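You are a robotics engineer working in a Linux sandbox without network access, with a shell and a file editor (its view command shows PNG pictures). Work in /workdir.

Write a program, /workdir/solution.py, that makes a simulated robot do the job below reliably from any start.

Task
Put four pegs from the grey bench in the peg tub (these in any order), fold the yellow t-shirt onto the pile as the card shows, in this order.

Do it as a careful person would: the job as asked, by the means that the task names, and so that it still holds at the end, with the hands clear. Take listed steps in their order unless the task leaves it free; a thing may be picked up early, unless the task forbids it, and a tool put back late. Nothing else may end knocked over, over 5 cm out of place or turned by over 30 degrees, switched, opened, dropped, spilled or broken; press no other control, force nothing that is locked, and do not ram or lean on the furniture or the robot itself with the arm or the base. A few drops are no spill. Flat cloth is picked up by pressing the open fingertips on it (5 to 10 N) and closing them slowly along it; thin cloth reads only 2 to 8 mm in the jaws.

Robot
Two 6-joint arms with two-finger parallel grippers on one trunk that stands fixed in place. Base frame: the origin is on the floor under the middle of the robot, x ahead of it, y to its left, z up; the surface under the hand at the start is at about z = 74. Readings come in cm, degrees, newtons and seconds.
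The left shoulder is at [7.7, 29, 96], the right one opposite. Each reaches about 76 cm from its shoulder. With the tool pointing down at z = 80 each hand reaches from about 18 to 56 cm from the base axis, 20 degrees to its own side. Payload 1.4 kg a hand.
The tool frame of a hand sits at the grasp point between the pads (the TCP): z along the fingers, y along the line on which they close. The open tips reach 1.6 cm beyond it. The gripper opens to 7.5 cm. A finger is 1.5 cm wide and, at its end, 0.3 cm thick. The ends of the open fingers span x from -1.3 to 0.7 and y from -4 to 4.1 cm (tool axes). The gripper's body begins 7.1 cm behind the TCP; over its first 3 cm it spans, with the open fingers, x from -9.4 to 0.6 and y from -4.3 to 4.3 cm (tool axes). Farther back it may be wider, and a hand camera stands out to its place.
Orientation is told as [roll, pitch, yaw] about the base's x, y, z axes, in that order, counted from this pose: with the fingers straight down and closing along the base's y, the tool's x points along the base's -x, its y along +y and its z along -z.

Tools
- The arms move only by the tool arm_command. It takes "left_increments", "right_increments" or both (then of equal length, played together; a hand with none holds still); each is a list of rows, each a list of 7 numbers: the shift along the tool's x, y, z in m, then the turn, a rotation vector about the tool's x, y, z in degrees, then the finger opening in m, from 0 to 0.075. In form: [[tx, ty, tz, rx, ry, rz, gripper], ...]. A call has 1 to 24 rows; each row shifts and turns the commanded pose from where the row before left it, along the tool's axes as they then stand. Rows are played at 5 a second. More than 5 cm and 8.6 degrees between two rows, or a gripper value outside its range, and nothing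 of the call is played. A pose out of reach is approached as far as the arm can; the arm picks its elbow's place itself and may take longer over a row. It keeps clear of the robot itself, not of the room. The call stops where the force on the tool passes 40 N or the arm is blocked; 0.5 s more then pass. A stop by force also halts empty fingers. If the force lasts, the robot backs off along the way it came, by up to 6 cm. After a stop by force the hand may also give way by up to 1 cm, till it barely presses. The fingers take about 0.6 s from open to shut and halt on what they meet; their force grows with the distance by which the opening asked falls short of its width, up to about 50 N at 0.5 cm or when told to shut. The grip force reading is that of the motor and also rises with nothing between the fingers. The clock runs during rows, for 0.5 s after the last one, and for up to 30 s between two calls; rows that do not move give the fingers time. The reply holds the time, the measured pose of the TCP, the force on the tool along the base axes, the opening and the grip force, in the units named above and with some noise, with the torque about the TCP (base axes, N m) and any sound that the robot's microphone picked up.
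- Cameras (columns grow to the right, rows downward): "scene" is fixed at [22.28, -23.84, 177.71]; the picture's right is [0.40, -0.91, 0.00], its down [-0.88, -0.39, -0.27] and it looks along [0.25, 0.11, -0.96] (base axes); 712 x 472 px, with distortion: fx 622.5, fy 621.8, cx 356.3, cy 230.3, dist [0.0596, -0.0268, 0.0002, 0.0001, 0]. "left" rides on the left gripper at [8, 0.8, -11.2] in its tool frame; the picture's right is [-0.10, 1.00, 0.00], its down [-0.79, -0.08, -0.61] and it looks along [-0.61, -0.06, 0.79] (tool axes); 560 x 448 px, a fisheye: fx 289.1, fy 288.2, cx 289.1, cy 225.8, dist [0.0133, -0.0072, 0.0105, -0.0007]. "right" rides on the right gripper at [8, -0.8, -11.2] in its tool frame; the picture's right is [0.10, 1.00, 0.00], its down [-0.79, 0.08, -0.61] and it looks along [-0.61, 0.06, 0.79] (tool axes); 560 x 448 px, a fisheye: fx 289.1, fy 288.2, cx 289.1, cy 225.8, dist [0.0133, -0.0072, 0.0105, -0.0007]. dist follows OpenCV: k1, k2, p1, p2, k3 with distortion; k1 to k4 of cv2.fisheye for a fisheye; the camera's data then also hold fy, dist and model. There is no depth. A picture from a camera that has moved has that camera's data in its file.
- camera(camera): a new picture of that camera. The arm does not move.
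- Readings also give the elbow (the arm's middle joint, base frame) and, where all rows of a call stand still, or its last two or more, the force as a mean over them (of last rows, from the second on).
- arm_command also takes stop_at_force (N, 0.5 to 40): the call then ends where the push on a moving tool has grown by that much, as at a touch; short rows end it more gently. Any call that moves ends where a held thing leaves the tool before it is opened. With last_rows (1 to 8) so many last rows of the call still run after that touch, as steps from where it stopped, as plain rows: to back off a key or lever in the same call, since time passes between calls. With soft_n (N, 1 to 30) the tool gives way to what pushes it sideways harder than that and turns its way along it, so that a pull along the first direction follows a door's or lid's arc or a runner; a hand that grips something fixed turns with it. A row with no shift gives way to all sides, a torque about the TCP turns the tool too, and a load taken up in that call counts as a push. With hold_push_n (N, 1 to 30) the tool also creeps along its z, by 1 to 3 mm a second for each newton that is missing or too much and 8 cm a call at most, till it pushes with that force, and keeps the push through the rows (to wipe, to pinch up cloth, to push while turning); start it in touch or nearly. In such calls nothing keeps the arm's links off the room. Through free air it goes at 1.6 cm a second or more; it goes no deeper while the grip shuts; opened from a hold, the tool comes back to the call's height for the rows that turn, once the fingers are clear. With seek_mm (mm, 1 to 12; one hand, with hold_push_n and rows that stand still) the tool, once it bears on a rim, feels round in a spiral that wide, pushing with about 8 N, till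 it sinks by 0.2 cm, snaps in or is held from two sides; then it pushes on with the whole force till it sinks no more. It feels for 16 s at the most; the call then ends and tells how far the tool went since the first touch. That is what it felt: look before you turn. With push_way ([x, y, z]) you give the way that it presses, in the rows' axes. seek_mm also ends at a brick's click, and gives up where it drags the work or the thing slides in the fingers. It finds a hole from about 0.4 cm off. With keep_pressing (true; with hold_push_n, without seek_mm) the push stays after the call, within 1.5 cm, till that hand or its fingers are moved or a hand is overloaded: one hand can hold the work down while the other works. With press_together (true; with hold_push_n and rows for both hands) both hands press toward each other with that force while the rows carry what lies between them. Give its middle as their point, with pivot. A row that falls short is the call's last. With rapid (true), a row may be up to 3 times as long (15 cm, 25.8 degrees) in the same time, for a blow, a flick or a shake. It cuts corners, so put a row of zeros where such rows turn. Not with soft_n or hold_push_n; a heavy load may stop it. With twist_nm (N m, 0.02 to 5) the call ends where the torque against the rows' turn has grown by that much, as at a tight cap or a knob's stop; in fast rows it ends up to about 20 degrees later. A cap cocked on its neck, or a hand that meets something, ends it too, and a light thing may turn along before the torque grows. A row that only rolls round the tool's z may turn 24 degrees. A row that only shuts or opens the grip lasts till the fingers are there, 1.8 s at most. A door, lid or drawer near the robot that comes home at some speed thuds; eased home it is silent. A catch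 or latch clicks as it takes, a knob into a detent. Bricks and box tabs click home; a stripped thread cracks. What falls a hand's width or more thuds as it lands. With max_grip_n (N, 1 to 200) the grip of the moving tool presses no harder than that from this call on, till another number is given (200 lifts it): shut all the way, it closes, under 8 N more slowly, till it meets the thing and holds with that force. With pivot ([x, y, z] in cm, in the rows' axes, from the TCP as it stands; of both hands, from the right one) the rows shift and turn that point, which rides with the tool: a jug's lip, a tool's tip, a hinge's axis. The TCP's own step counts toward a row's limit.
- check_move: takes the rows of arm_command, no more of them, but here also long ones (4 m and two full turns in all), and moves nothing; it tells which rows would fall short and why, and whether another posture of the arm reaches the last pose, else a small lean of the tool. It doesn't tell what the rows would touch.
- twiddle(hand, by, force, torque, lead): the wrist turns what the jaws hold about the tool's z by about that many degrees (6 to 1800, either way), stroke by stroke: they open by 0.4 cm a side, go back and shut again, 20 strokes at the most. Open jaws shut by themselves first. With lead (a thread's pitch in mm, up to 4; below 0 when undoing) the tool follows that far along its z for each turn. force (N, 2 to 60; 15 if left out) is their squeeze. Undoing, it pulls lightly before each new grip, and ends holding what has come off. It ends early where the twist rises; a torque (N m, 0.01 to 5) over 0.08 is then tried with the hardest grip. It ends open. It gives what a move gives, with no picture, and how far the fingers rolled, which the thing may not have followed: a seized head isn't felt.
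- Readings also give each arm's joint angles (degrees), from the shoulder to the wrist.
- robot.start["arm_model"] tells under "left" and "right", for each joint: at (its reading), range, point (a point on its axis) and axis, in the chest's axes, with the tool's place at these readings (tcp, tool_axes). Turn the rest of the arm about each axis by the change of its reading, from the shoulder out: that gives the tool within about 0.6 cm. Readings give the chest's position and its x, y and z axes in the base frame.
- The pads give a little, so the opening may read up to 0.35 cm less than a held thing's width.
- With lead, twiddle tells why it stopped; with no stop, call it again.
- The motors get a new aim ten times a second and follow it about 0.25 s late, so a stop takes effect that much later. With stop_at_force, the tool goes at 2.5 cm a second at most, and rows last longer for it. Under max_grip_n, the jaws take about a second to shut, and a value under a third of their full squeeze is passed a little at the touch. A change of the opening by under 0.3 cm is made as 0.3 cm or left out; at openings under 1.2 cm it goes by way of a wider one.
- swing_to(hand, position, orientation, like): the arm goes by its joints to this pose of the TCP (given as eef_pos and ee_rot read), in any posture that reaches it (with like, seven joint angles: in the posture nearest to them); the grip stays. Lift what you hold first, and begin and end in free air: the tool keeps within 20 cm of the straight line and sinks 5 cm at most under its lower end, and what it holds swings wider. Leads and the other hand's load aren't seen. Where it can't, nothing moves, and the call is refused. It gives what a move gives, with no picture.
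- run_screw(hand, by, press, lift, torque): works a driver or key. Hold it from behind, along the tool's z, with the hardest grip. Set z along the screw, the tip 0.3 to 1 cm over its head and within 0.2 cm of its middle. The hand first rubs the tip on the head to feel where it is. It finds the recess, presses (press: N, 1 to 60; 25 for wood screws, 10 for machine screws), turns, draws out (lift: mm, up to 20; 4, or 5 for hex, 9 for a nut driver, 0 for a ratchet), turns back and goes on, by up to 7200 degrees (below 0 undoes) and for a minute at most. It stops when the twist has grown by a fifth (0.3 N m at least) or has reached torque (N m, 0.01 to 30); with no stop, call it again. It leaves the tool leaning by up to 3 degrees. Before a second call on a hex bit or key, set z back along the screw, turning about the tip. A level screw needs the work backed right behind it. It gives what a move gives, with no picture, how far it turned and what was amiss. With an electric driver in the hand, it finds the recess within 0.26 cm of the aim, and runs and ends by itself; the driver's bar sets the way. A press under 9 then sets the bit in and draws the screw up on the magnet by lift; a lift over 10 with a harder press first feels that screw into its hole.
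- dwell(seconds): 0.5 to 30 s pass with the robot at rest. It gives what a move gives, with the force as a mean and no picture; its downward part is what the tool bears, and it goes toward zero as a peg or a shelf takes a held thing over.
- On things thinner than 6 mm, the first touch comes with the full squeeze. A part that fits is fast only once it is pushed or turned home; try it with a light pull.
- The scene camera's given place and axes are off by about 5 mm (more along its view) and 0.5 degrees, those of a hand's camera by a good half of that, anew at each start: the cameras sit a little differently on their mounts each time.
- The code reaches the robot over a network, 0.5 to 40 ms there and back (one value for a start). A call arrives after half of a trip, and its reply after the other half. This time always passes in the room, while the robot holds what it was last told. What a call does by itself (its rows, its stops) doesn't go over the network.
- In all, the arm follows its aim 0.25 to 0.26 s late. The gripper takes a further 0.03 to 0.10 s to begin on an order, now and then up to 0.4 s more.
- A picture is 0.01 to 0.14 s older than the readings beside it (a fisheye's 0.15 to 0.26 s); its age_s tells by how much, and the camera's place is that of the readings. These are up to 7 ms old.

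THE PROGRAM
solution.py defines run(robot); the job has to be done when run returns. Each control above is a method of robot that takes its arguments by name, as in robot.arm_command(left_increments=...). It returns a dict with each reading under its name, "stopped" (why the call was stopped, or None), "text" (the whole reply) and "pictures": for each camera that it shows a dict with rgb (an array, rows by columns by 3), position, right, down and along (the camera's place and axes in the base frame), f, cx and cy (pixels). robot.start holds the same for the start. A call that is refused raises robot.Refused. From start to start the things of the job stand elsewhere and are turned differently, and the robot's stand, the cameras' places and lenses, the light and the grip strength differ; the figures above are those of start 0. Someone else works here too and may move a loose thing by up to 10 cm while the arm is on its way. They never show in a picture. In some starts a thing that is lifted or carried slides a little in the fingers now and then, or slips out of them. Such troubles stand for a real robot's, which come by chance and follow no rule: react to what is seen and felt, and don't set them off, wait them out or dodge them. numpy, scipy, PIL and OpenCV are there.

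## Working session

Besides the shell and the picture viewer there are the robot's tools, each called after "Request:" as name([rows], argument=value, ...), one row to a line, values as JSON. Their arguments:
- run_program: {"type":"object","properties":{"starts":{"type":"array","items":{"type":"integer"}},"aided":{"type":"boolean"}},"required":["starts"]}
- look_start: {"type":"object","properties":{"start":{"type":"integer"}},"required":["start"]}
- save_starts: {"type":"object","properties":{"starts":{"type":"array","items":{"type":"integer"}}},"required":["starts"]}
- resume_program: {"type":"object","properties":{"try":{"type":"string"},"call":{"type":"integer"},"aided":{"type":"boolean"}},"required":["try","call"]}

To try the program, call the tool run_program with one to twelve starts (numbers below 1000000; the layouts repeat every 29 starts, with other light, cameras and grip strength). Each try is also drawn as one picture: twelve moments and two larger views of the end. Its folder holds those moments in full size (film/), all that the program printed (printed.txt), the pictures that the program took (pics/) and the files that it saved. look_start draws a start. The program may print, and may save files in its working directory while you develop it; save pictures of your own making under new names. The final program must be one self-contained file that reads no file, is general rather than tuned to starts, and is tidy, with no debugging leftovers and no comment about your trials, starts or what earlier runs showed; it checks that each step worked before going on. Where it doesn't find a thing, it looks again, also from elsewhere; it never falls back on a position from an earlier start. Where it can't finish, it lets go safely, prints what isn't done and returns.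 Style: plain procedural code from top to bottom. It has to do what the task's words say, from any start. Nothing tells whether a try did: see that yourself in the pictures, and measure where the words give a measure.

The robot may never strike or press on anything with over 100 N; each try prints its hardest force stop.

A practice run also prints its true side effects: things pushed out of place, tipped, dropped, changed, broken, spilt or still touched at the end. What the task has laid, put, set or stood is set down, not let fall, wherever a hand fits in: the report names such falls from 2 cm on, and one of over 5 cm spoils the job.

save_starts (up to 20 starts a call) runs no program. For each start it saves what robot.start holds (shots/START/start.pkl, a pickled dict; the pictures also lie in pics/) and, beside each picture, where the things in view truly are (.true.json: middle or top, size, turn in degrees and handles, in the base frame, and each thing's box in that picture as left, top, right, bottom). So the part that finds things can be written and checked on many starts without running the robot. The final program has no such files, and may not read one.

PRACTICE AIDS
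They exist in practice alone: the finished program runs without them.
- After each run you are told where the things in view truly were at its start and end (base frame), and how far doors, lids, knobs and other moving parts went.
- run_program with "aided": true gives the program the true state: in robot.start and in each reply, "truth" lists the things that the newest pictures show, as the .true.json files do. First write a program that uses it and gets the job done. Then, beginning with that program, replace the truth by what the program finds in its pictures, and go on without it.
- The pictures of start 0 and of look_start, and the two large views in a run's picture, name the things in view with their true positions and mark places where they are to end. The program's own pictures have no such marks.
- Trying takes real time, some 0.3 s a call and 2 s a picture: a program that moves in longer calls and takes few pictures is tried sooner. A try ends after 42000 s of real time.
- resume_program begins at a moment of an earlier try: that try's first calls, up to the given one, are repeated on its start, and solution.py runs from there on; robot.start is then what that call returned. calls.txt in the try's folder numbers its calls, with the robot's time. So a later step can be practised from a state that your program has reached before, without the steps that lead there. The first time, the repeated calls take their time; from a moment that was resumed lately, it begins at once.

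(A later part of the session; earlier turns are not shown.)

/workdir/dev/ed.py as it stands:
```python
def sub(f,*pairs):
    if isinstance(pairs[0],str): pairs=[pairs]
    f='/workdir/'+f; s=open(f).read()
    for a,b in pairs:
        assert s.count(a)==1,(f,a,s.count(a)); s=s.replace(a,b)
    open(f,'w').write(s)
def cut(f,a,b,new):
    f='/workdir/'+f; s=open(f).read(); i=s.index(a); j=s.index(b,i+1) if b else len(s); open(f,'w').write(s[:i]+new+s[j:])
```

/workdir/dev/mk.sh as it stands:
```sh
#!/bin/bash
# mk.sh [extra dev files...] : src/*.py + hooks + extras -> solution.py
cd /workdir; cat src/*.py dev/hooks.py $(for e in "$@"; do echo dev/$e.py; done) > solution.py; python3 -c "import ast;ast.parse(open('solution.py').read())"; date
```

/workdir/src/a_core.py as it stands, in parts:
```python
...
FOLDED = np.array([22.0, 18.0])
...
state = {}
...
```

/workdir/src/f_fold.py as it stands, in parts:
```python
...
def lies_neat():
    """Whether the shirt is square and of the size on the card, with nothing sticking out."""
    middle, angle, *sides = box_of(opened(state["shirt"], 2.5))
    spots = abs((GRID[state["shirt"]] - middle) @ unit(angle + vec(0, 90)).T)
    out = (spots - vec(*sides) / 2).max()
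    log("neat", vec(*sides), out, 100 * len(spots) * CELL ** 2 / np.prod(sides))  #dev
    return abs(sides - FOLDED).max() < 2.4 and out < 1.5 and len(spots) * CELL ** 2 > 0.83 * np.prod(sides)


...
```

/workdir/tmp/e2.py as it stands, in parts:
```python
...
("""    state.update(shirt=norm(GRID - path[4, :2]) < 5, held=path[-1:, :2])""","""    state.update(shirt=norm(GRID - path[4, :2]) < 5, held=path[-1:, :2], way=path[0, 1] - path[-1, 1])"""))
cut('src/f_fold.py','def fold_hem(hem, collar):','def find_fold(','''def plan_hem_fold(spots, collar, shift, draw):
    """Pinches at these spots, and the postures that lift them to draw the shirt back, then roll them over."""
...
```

```bash
cd /workdir && grep -v "press\|span\|shut" tmp/f0/log.txt | sed -n '/checkpoint pegs/,$p' | cut -c1-170 | head -40
```

```text
203:219/25 checkpoint pegs
210:227/25 seen 1 area 282 0.2 80.5
210:227/25 strip right [45.5,2.8] -90.0 68.0 -7.3
213:230/25 shifts [0.0,0.2,0.0]
230:256/26 seen 2 area 296 0.2 80.5
230:256/26 strip right [43.2,-50.0] 90.0 68.0 -7.2
234:262/26 shifts [0.2,0.0,0.0]
250:283/27 seen 3 area 1146 0.2 80.5
250:283/27 pair [[27.8,-16.6],[64.6,-51.4]]
250:283/27 lay two 46.0 [31.2,-6.5] 0.0 33.0 -6.6
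256:291/28 shifts [0.0,0.2,0.0] [0.0,0.0,0.0]
260:298/28 taut 28.1 True
285:341/29 seen 4 area 1264 0.2 80.5
285:341/29 flat [] 0
285:341/29 checkpoint flat
285:341/29 flap right 1 2.5 15.5 7.2 12.8 0 17.3
288:344/29 shifts [-0.2,0.0,0.0]
313:378/30 seen 5 area 1080 0.2 80.5
313:378/30 edges [[-15.5,-15.5,-15.5,-15.5,-19.2,-23.2,-0.0],[6.5,6.5,6.5,7.0,15.5,22.0,0.0]]
313:378/31 flap right 1 33.0 23.2 8.8 24.9 22.5 17.4
317:384/31 shifts [-0.2,-0.2,0.0]
338:412/32 seen 6 area 915 0.2 80.5
338:412/32 edges [[-15.5,-15.5,-15.2,-15.2,-15.5,-22.5,-0.0],[7.0,7.0,7.2,7.2,8.0,9.0,0.0]]
338:412/32 flap left -1 2.5 15.5 7.2 12.8 0 14.2
342:420/32 shifts [-0.2,0.0,0.0]
362:442/33 seen 7 area 733 0.2 80.5
362:442/33 edges [[-6.8,-6.8,-6.8,-7.0,-18.8,-23.0,-0.0],[7.0,7.0,7.0,7.0,7.8,8.8,0.0]]
362:442/33 first 8.6
362:442/33 flap left -1 33.0 23.3 9.0 24.9 22.5 7.6
366:448/33 shifts [0.0,0.0,0.0]
383:469/34 seen 8 area 561 0.2 80.5
383:469/34 edges [[-6.8,-6.8,-6.8,-7.0,-8.2,-9.5,-0.0],[7.0,7.0,7.0,7.0,7.8,8.8,0.0]]
383:469/34 checkpoint sides
383:469/34 hem fold [[61.0,7.6],[61.2,-3.8]] 37.0 4.5 True True
389:476/34 shifts [-0.2,0.5,0.0] [-0.2,0.0,0.0]
404:503/35 seen 9 area 305 0.2 80.5
404:503/35 packet [43.4,2.3] 181.2 [[-7.0,-7.8,-8.5,-9.0,-9.8,-10.2,-0.0,-0.0],[7.5,7.8,8.0,8.8,9.2,9.8,0.0,0.0]] [[4.8,-0.2,0.0,0.0,4.2],[16.5,17.2,17.2,17.2,17.2]]
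404:503/35 checkpoint hem
404:503/35 neat [19.5,18.0] 0.6 87.1
416:526/35 seen 10 area 307 0.2 80.5
```

```bash
cd /workdir && python3 - <<'E'
import sys; sys.path.insert(0,'dev')
from ed import *
sub('src/f_fold.py',('''    """Whether the shirt is square and of the size on the card, with nothing sticking out."""
''','''    """Whether the shirt is square and of the size on the card, with nothing sticking out.

    What hangs over the bench's edge is not seen, and is missing from its length.
    """
'''),
('''    return abs(sides - FOLDED).max() < 2.4 and out < 1.5 and''','''    hidden = 1.5 * (state["shirt"] & ~state["bench"]).any()
    return abs(sides - FOLDED + (hidden / 2, 0)).max() < 2.4 and out < 1.5 and'''))
sub('src/f_fold.py',('''    hidden = 1.5 * (state["shirt"] & ~state["bench"]).any()
    return abs(sides - FOLDED + (hidden / 2, 0)).max() < 2.4 and''','''    sides[0] += 1.0 * (state["shirt"] & ~state["bench"]).any()
    return abs(sides - FOLDED).max() < 2.4 and'''),("> 0.83 * np.prod(sides)","> 0.8 * np.prod(sides)"))
E
dev/mk.sh
```

```text
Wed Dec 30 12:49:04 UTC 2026
```

Request:
run_program(starts=[174,176,177,179,181,183,184,192,195,196,198,202], aided=true)

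```text
start 174: the program ran to its end; ended at 448 s after 311 calls; force stops 0; side effects: none; picture: runs/036_start174/film.png
truly, at the start (base frame, cm): peg middle [39.5, -3.7, 74.8], turned -45.0 degrees; peg tub middle [59.6, 7.1, 76.3], turned 25.0 degrees; peg middle [34.8, 4.5, 74.8], turned -1.0 degrees; peg middle [43.5, 14.0, 74.8], turned 28.0 degrees; peg middle [33.0, 10.7, 74.8], turned 17.0 degrees; yellow t-shirt middle [53.1, -33.8, 76.2], its own corners (two of the hem, then the upper outer ends) [[49.2, -37.7, 74.3], [53.3, -33.1, 74.2], [58.3, -38.5, 74.1], [45.1, -24.5, 74.2]], the middle of its top edge [56.2, -29.0, 74.2], 22% lying open
truly, at the end (base frame, cm): peg middle [60.3, 8.0, 75.2], turned -23.0 degrees; peg tub middle [59.6, 7.1, 76.3], turned 25.0 degrees; peg middle [59.6, 6.0, 75.2], turned -20.0 degrees; peg middle [60.3, 7.8, 76.8], turned -23.0 degrees; peg middle [36.9, 17.5, 74.8], turned 20.0 degrees; yellow t-shirt middle [53.1, -33.8, 76.2], its own corners (two of the hem, then the upper outer ends) [[49.2, -37.7, 74.3], [53.3, -33.1, 74.2], [58.3, -38.5, 74.1], [45.1, -24.5, 74.2]], the middle of its top edge [56.2, -29.0, 74.2], 22% lying open
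Stopped, as not all four pegs are in the tub. Not done: put the pegs in the tub; fold the shirt; lay the shirt on the pile; put the pile and the tub back.

start 176: the program ran to its end; ended at 1704 s after 1054 calls; force stops 14, the hardest at 67 N; side effects: wash tee is still touched; picture: runs/036_start176/film.png
truly, at the start (base frame, cm): peg middle [31.3, -7.6, 74.8], turned 25.0 degrees; peg tub middle [55.0, 8.1, 76.3], turned -20.0 degrees; peg middle [31.5, 12.8, 74.8], turned 35.0 degrees; peg middle [31.4, 0.2, 74.8], turned 31.0 degrees; peg middle [41.6, 7.3, 74.8], turned -37.0 degrees; yellow t-shirt middle [50.2, -29.7, 76.2], its own corners (two of the hem, then the upper outer ends) [[46.2, -33.6, 74.3], [50.4, -29.0, 74.2], [55.3, -34.5, 74.1], [42.3, -20.3, 74.2]], the middle of its top edge [53.4, -24.9, 74.2], 22% lying open
truly, at the end (base frame, cm): peg middle [68.4, 27.4, 75.2], turned 140.0 degrees; peg tub middle [68.1, 27.4, 76.3], turned -27.0 degrees; peg middle [67.1, 25.9, 75.2], turned 143.0 degrees; peg middle [69.3, 28.8, 75.2], turned -39.0 degrees; peg middle [67.4, 27.1, 76.8], turned 150.0 degrees; yellow t-shirt middle [44.8, -1.7, 74.7], its own corners (two of the hem, then the upper outer ends) [[67.9, 10.5, 74.3], [65.7, -7.7, 75.5], [35.4, -8.5, 76.8], [34.0, 18.4, 74.6]], the middle of its top edge [25.4, -3.8, 74.2], 70% lying open; folding card middle [79.1, -30.3, 87.3], turned -94.0 degrees

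start 177: the program ran to its end; ended at 1909 s after 1178 calls; force stops 0; side effects: wash pile is still touched; picture: runs/036_start177/film.png
truly, at the start (base frame, cm): peg middle [36.1, 33.8, 74.8], turned 179.0 degrees; peg tub middle [60.3, 27.9, 76.3], turned -93.0 degrees; peg middle [38.6, 14.1, 74.8], turned 9.0 degrees; peg middle [37.8, 10.0, 74.8], turned 0.0 degrees; peg middle [53.9, 7.4, 74.8], turned -136.0 degrees; yellow t-shirt middle [48.7, -6.7, 76.2], its own corners (two of the hem, then the upper outer ends) [[43.2, -6.7, 74.3], [49.3, -6.3, 74.2], [49.1, -13.7, 74.1], [49.6, 5.6, 74.2]], the middle of its top edge [54.4, -5.4, 74.2], 22% lying open
truly, at the end (base frame, cm): peg middle [60.6, 29.3, 75.2], turned -4.0 degrees; peg tub middle [60.3, 27.9, 76.3], turned -93.0 degrees; peg middle [60.4, 26.9, 75.2], turned -2.0 degrees; peg middle [60.8, 29.7, 76.8], turned 173.0 degrees; peg middle [60.7, 27.0, 76.8], turned 177.0 degrees; yellow t-shirt middle [43.0, -50.8, 79.5], its own corners (two of the hem, then the upper outer ends) [[49.0, -50.1, 78.9], [43.7, -55.9, 79.2], [51.3, -53.7, 79.8], [50.0, -51.8, 79.2]], the middle of its top edge [54.2, -56.1, 77.7], 31% lying open; folded green t-shirt middle [42.8, -50.6, 77.1], turned -118.0 degrees; folded blue t-shirt middle [42.9, -50.7, 75.0], turned -118.0 degrees

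start 179: the program ran to its end; ended at 1033 s after 660 calls; force stops 0; side effects: none; picture: runs/036_start179/film.png
truly, at the start (base frame, cm): peg middle [44.8, 17.2, 74.8], turned -28.0 degrees; peg tub middle [67.0, 2.3, 76.3], turned 35.0 degrees; peg middle [50.0, 2.7, 74.8], turned 16.0 degrees; peg middle [38.4, 0.0, 74.8], turned -18.0 degrees; peg middle [53.2, 9.8, 74.8], turned -45.0 degrees; yellow t-shirt middle [65.0, -27.7, 76.2], its own corners (two of the hem, then the upper outer ends) [[60.9, -31.5, 74.3], [65.2, -27.0, 74.2], [70.0, -32.6, 74.1], [57.2, -18.2, 74.2]], the middle of its top edge [68.2, -22.9, 74.2], 22% lying open
truly, at the end (base frame, cm): peg middle [67.9, 4.3, 75.2], turned -8.0 degrees; peg tub middle [67.7, 2.8, 76.3], turned 45.0 degrees; peg middle [66.9, 2.8, 75.2], turned -8.0 degrees; peg middle [67.3, 4.8, 76.8], turned 7.0 degrees; peg middle [67.4, 1.1, 75.2], turned -8.0 degrees; yellow t-shirt middle [51.6, -58.7, 79.3], its own corners (two of the hem, then the upper outer ends) [[58.9, -61.4, 79.1], [58.5, -64.9, 78.9], [59.1, -64.2, 79.4], [60.9, -54.2, 78.9]], the middle of its top edge [62.0, -60.0, 77.8], 29% lying open; folded green t-shirt middle [50.3, -59.3, 77.1], turned -99.0 degrees; folded blue t-shirt middle [50.1, -60.3, 75.0], turned -98.0 degrees

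start 181: the program ran to its end; ended at 940 s after 653 calls; force stops 0; side effects: wash pile was pushed out of place; picture: runs/036_start181/film.png
truly, at the start (base frame, cm): peg middle [22.8, 22.7, 74.8], turned -19.0 degrees; peg tub middle [44.8, 29.1, 76.3], turned 68.0 degrees; peg middle [25.2, 32.9, 74.8], turned -24.0 degrees; peg middle [36.8, 10.8, 74.8], turned -26.0 degrees; peg middle [34.8, 3.7, 74.8], turned -36.0 degrees; yellow t-shirt middle [43.6, -10.4, 76.2], its own corners (two of the hem, then the upper outer ends) [[39.9, -14.5, 74.3], [43.7, -9.7, 74.2], [49.0, -14.7, 74.1], [34.9, -1.6, 74.2]], the middle of its top edge [46.4, -5.3, 74.2], 22% lying open; folded green t-shirt middle [34.1, -40.8, 77.1], turned -90.0 degrees; folded blue t-shirt middle [33.9, -41.7, 75.0], turned -93.0 degrees
truly, at the end (base frame, cm): peg middle [72.8, 41.9, 75.5], turned 2.0 degrees; peg tub middle [72.4, 41.3, 76.3], turned 70.0 degrees; peg middle [72.6, 39.3, 75.2], turned 8.0 degrees; peg middle [72.1, 43.5, 76.3], turned 3.0 degrees; peg middle [71.6, 40.6, 76.5], turned 4.0 degrees; yellow t-shirt middle [45.6, -23.7, 79.8], its own corners (two of the hem, then the upper outer ends) [[53.0, -23.5, 79.6], [48.4, -28.7, 80.3], [51.8, -26.7, 78.8], [51.5, -22.6, 80.3]], the middle of its top edge [57.0, -26.3, 78.3], 28% lying open; folded green t-shirt middle [46.1, -23.6, 77.1], turned -103.0 degrees; folded blue t-shirt middle [45.6, -24.7, 75.0], turned -106.0 degrees
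Stopped, as the pile is not back in its place. Not done: put the pile and the tub back.

start 183: the program ran to its end; ended at 1511 s after 933 calls; force stops 0; side effects: none; picture: runs/036_start183/film.png
truly, at the start (base frame, cm): peg middle [40.2, -1.7, 74.8], turned 25.0 degrees; peg tub middle [34.9, -12.8, 76.3], turned 95.0 degrees; peg middle [41.0, 19.5, 74.8], turned 12.0 degrees; peg middle [30.9, -0.5, 74.8], turned 15.0 degrees; peg middle [52.1, 11.6, 74.8], turned -124.0 degrees; yellow t-shirt middle [44.8, -33.7, 76.2], its own corners (two of the hem, then the upper outer ends) [[41.0, -37.7, 74.3], [45.0, -33.0, 74.2], [50.2, -38.2, 74.1], [36.5, -24.6, 74.2]], the middle of its top edge [47.8, -28.7, 74.2], 22% lying open; folded green t-shirt middle [45.1, -58.1, 77.1], turned -93.0 degrees; folded blue t-shirt middle [45.0, -59.2, 75.0], turned -96.0 degrees
truly, at the end (base frame, cm): peg middle [36.4, -12.0, 75.2], turned 111.0 degrees; peg tub middle [34.4, -12.6, 76.3], turned 94.0 degrees; peg middle [34.5, -13.2, 75.2], turned -59.0 degrees; peg middle [36.3, -12.4, 76.8], turned 112.0 degrees; peg middle [32.8, -13.9, 76.0], turned -50.0 degrees; yellow t-shirt middle [45.0, -57.3, 79.5], its own corners (two of the hem, then the upper outer ends) [[53.2, -53.3, 78.9], [54.7, -60.4, 78.7], [53.3, -57.5, 79.2], [48.5, -51.5, 79.5]], the middle of its top edge [55.2, -53.8, 78.3], 28% lying open; folded green t-shirt middle [45.0, -58.4, 77.1], turned -82.0 degrees; folded blue t-shirt middle [45.5, -57.9, 75.0], turned -84.0 degrees

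start 184: the program ran to its end; ended at 950 s after 612 calls; force stops 1, the hardest at 40 N; side effects: wash pile was pushed out of place; picture: runs/036_start184/film.png
truly, at the start (base frame, cm): peg middle [30.8, 7.2, 74.8], turned 9.0 degrees; peg tub middle [38.5, 17.3, 76.3], turned -110.0 degrees; peg middle [36.6, -6.5, 74.8], turned 145.0 degrees; peg middle [43.9, 3.1, 74.8], turned 51.0 degrees; peg middle [22.6, 19.2, 74.8], turned 5.0 degrees; yellow t-shirt middle [44.4, -28.5, 76.2], its own corners (two of the hem, then the upper outer ends) [[38.9, -29.8, 74.3], [44.9, -28.1, 74.2], [46.3, -35.3, 74.1], [42.4, -16.4, 74.2]], the middle of its top edge [49.6, -26.1, 74.2], 22% lying open; folding card middle [68.9, -14.3, 87.3], turned -90.0 degrees
truly, at the end (base frame, cm): peg middle [66.1, 34.9, 75.2], turned -24.0 degrees; peg tub middle [65.3, 32.9, 76.3], turned -108.0 degrees; peg middle [65.5, 33.2, 76.2], turned 157.0 degrees; peg middle [64.5, 30.7, 76.8], turned -21.0 degrees; yellow t-shirt middle [42.8, -31.3, 79.7], its own corners (two of the hem, then the upper outer ends) [[49.3, -27.4, 79.5], [48.9, -33.3, 78.6], [50.7, -34.1, 78.2], [48.1, -27.9, 79.2]], the middle of its top edge [54.0, -29.8, 78.3], 28% lying open; folded green t-shirt middle [43.1, -32.0, 77.1], turned -84.0 degrees; folded blue t-shirt middle [44.4, -35.2, 75.0], turned -86.0 degrees
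Stopped, as there is no clear way for the hands. Not done: lay the shirt on the pile; put the pile and the tub back.

start 192: the program ran to its end; ended at 1444 s after 963 calls; force stops 0; side effects: none; picture: runs/036_start192/film.png
truly, at the start (base frame, cm): peg middle [42.9, 23.0, 74.8], turned 4.0 degrees; peg tub middle [58.9, 18.7, 76.3], turned 109.0 degrees; peg middle [38.2, 18.9, 74.8], turned -6.0 degrees; peg middle [37.5, 1.0, 74.8], turned 8.0 degrees; peg middle [47.2, 31.4, 74.8], turned 4.0 degrees; yellow t-shirt middle [56.8, -9.5, 76.2], its own corners (two of the hem, then the upper outer ends) [[52.8, -13.4, 74.3], [57.0, -8.8, 74.2], [62.0, -14.3, 74.1], [48.8, -0.1, 74.2]], the middle of its top edge [60.0, -4.7, 74.2], 22% lying open
truly, at the end (base frame, cm): peg middle [60.1, 20.3, 75.2], turned -18.0 degrees; peg tub middle [59.9, 18.8, 76.3], turned 107.0 degrees; peg middle [59.2, 17.9, 75.2], turned -17.0 degrees; peg middle [59.8, 20.6, 76.8], turned -15.0 degrees; peg middle [59.0, 17.9, 76.8], turned -19.0 degrees; yellow t-shirt middle [52.2, -55.2, 79.6], its own corners (two of the hem, then the upper outer ends) [[58.7, -54.1, 80.1], [58.2, -64.8, 78.3], [60.2, -65.0, 78.2], [58.5, -48.8, 78.9]], the middle of its top edge [62.2, -54.7, 78.3], 29% lying open

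start 195: the program ran to its end; ended at 1606 s after 1002 calls; force stops 0; side effects: wash tee is still touched; picture: runs/036_start195/film.png
truly, at the start (base frame, cm): peg middle [58.8, -15.4, 74.8], turned -164.0 degrees; peg tub middle [44.4, 2.7, 76.3], turned 82.0 degrees; peg middle [38.1, -22.1, 74.8], turned 5.0 degrees; peg middle [27.6, 4.1, 74.8], turned -19.0 degrees; peg middle [27.5, -7.2, 74.8], turned 10.0 degrees; yellow t-shirt middle [42.8, -39.3, 76.2], its own corners (two of the hem, then the upper outer ends) [[38.4, -42.6, 74.3], [43.1, -38.6, 74.2], [47.4, -44.6, 74.1], [36.0, -29.0, 74.2]], the middle of its top edge [46.5, -34.8, 74.2], 22% lying open
truly, at the end (base frame, cm): peg middle [67.5, 19.3, 75.2], turned 41.0 degrees; peg tub middle [68.1, 18.7, 76.3], turned 83.0 degrees; peg middle [69.1, 18.1, 75.2], turned -139.0 degrees; peg middle [68.9, 19.5, 76.8], turned 141.0 degrees; peg middle [67.8, 17.4, 76.8], turned -32.0 degrees; yellow t-shirt middle [44.3, -55.9, 102.3], its own corners (two of the hem, then the upper outer ends) [[42.1, -53.8, 124.2], [38.4, -55.9, 102.7], [49.7, -56.9, 81.0], [42.3, -63.1, 95.4]], the middle of its top edge [39.3, -55.4, 86.5], 11% lying open

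start 196: the program ran to its end; ended at 882 s after 543 calls; force stops 1, the hardest at 40 N; side effects: wash pile was pushed out of place; picture: runs/036_start196/film.png
truly, at the start (base frame, cm): peg middle [29.8, 10.2, 74.8], turned 20.0 degrees; peg tub middle [41.9, 1.4, 76.3], turned -87.0 degrees; peg middle [28.7, -8.1, 74.8], turned 25.0 degrees; peg middle [38.9, 20.0, 74.8], turned -39.0 degrees; peg middle [51.6, 5.5, 74.8], turned -77.0 degrees; yellow t-shirt middle [54.6, -29.5, 76.2], its own corners (two of the hem, then the upper outer ends) [[49.4, -31.6, 74.3], [55.0, -29.0, 74.2], [57.5, -35.9, 74.1], [50.9, -17.8, 74.2]], the middle of its top edge [59.4, -26.3, 74.2], 22% lying open
truly, at the end (base frame, cm): peg middle [66.3, 26.1, 75.2], turned -46.0 degrees; peg tub middle [65.6, 26.3, 76.3], turned -94.0 degrees; peg middle [65.1, 25.1, 75.2], turned -46.0 degrees; peg middle [67.1, 27.6, 75.2], turned 134.0 degrees; peg middle [65.1, 26.6, 76.8], turned -34.0 degrees; yellow t-shirt middle [47.4, -59.2, 80.0], its own corners (two of the hem, then the upper outer ends) [[54.6, -53.5, 79.1], [54.8, -57.4, 78.6], [55.4, -58.1, 79.8], [47.4, -54.2, 79.3]], the middle of its top edge [56.5, -53.0, 78.3], 25% lying open; folded green t-shirt middle [48.8, -58.0, 77.1], turned -54.0 degrees; folded blue t-shirt middle [48.9, -58.4, 75.0], turned -56.0 degrees; folding card middle [81.3, -31.9, 87.3], turned -88.0 degrees
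Stopped, as stopped in row 11 (right hand): the force on the tool passed its limit at 40 N (the readings are from after the stop); the commanded pose is now the measured one. Not done: put the pile and the tub back.

start 198: the program ran to its end; ended at 1669 s after 1020 calls; force stops 0; side effects: wash tee is still touched; picture: runs/036_start198/film.png
truly, at the start (base frame, cm): peg middle [44.4, 16.3, 74.8], turned -101.0 degrees; peg tub middle [56.3, 18.5, 76.3], turned -30.0 degrees; peg middle [40.5, 26.1, 74.8], turned -2.0 degrees; peg middle [42.6, 7.0, 74.8], turned -13.0 degrees; peg middle [37.3, 13.4, 74.8], turned -8.0 degrees; yellow t-shirt middle [56.8, -26.3, 76.2], its own corners (two of the hem, then the upper outer ends) [[52.1, -29.3, 74.3], [57.1, -25.7, 74.2], [60.9, -32.0, 74.1], [50.9, -15.5, 74.2]], the middle of its top edge [60.9, -22.2, 74.2], 22% lying open
truly, at the end (base frame, cm): peg middle [66.0, 37.9, 75.2], turned 153.0 degrees; peg tub middle [65.2, 36.6, 76.3], turned -33.0 degrees; peg middle [64.9, 35.4, 75.2], turned -19.0 degrees; peg middle [65.5, 38.3, 76.8], turned -25.0 degrees; peg middle [64.9, 35.7, 76.8], turned -16.0 degrees; yellow t-shirt middle [38.5, -2.3, 76.0], its own corners (two of the hem, then the upper outer ends) [[38.7, -7.8, 74.2], [35.9, -8.4, 74.2], [39.3, -13.5, 74.4], [47.9, -12.6, 75.2]], the middle of its top edge [34.8, -9.6, 79.1], 25% lying open

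start 202: the program ran to its end; ended at 680 s after 460 calls; force stops 0; side effects: none; picture: runs/036_start202/film.png
truly, at the start (base frame, cm): peg middle [54.3, 23.5, 74.8], turned -125.0 degrees; peg tub middle [54.6, 43.3, 76.3], turned -12.0 degrees; peg middle [40.1, 18.8, 74.8], turned 12.0 degrees; peg middle [40.4, 44.7, 74.8], turned -2.0 degrees; peg middle [37.6, 33.5, 74.8], turned 20.0 degrees; yellow t-shirt middle [57.5, 1.4, 76.2], its own corners (two of the hem, then the upper outer ends) [[52.1, 0.0, 74.3], [58.0, 2.0, 74.2], [59.7, -5.2, 74.1], [55.1, 13.5, 74.1]], the middle of its top edge [62.6, 4.1, 74.2], 22% lying open; folded green t-shirt middle [48.8, -29.2, 77.1], turned -94.0 degrees; folded blue t-shirt middle [48.6, -30.5, 75.0], turned -97.0 degrees
truly, at the end (base frame, cm): peg middle [54.7, 45.1, 75.2], turned -174.0 degrees; peg tub middle [54.6, 43.3, 76.3], turned -12.0 degrees; peg middle [55.3, 42.6, 75.2], turned 11.0 degrees; peg middle [54.7, 45.3, 76.8], turned 7.0 degrees; peg middle [55.4, 42.5, 76.8], turned 16.0 degrees; yellow t-shirt middle [49.8, -29.1, 79.4], its own corners (two of the hem, then the upper outer ends) [[54.6, -28.8, 80.1], [54.9, -32.3, 79.1], [57.9, -33.5, 78.3], [58.0, -22.0, 78.3]], the middle of its top edge [61.2, -29.9, 76.6], 31% lying open
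```

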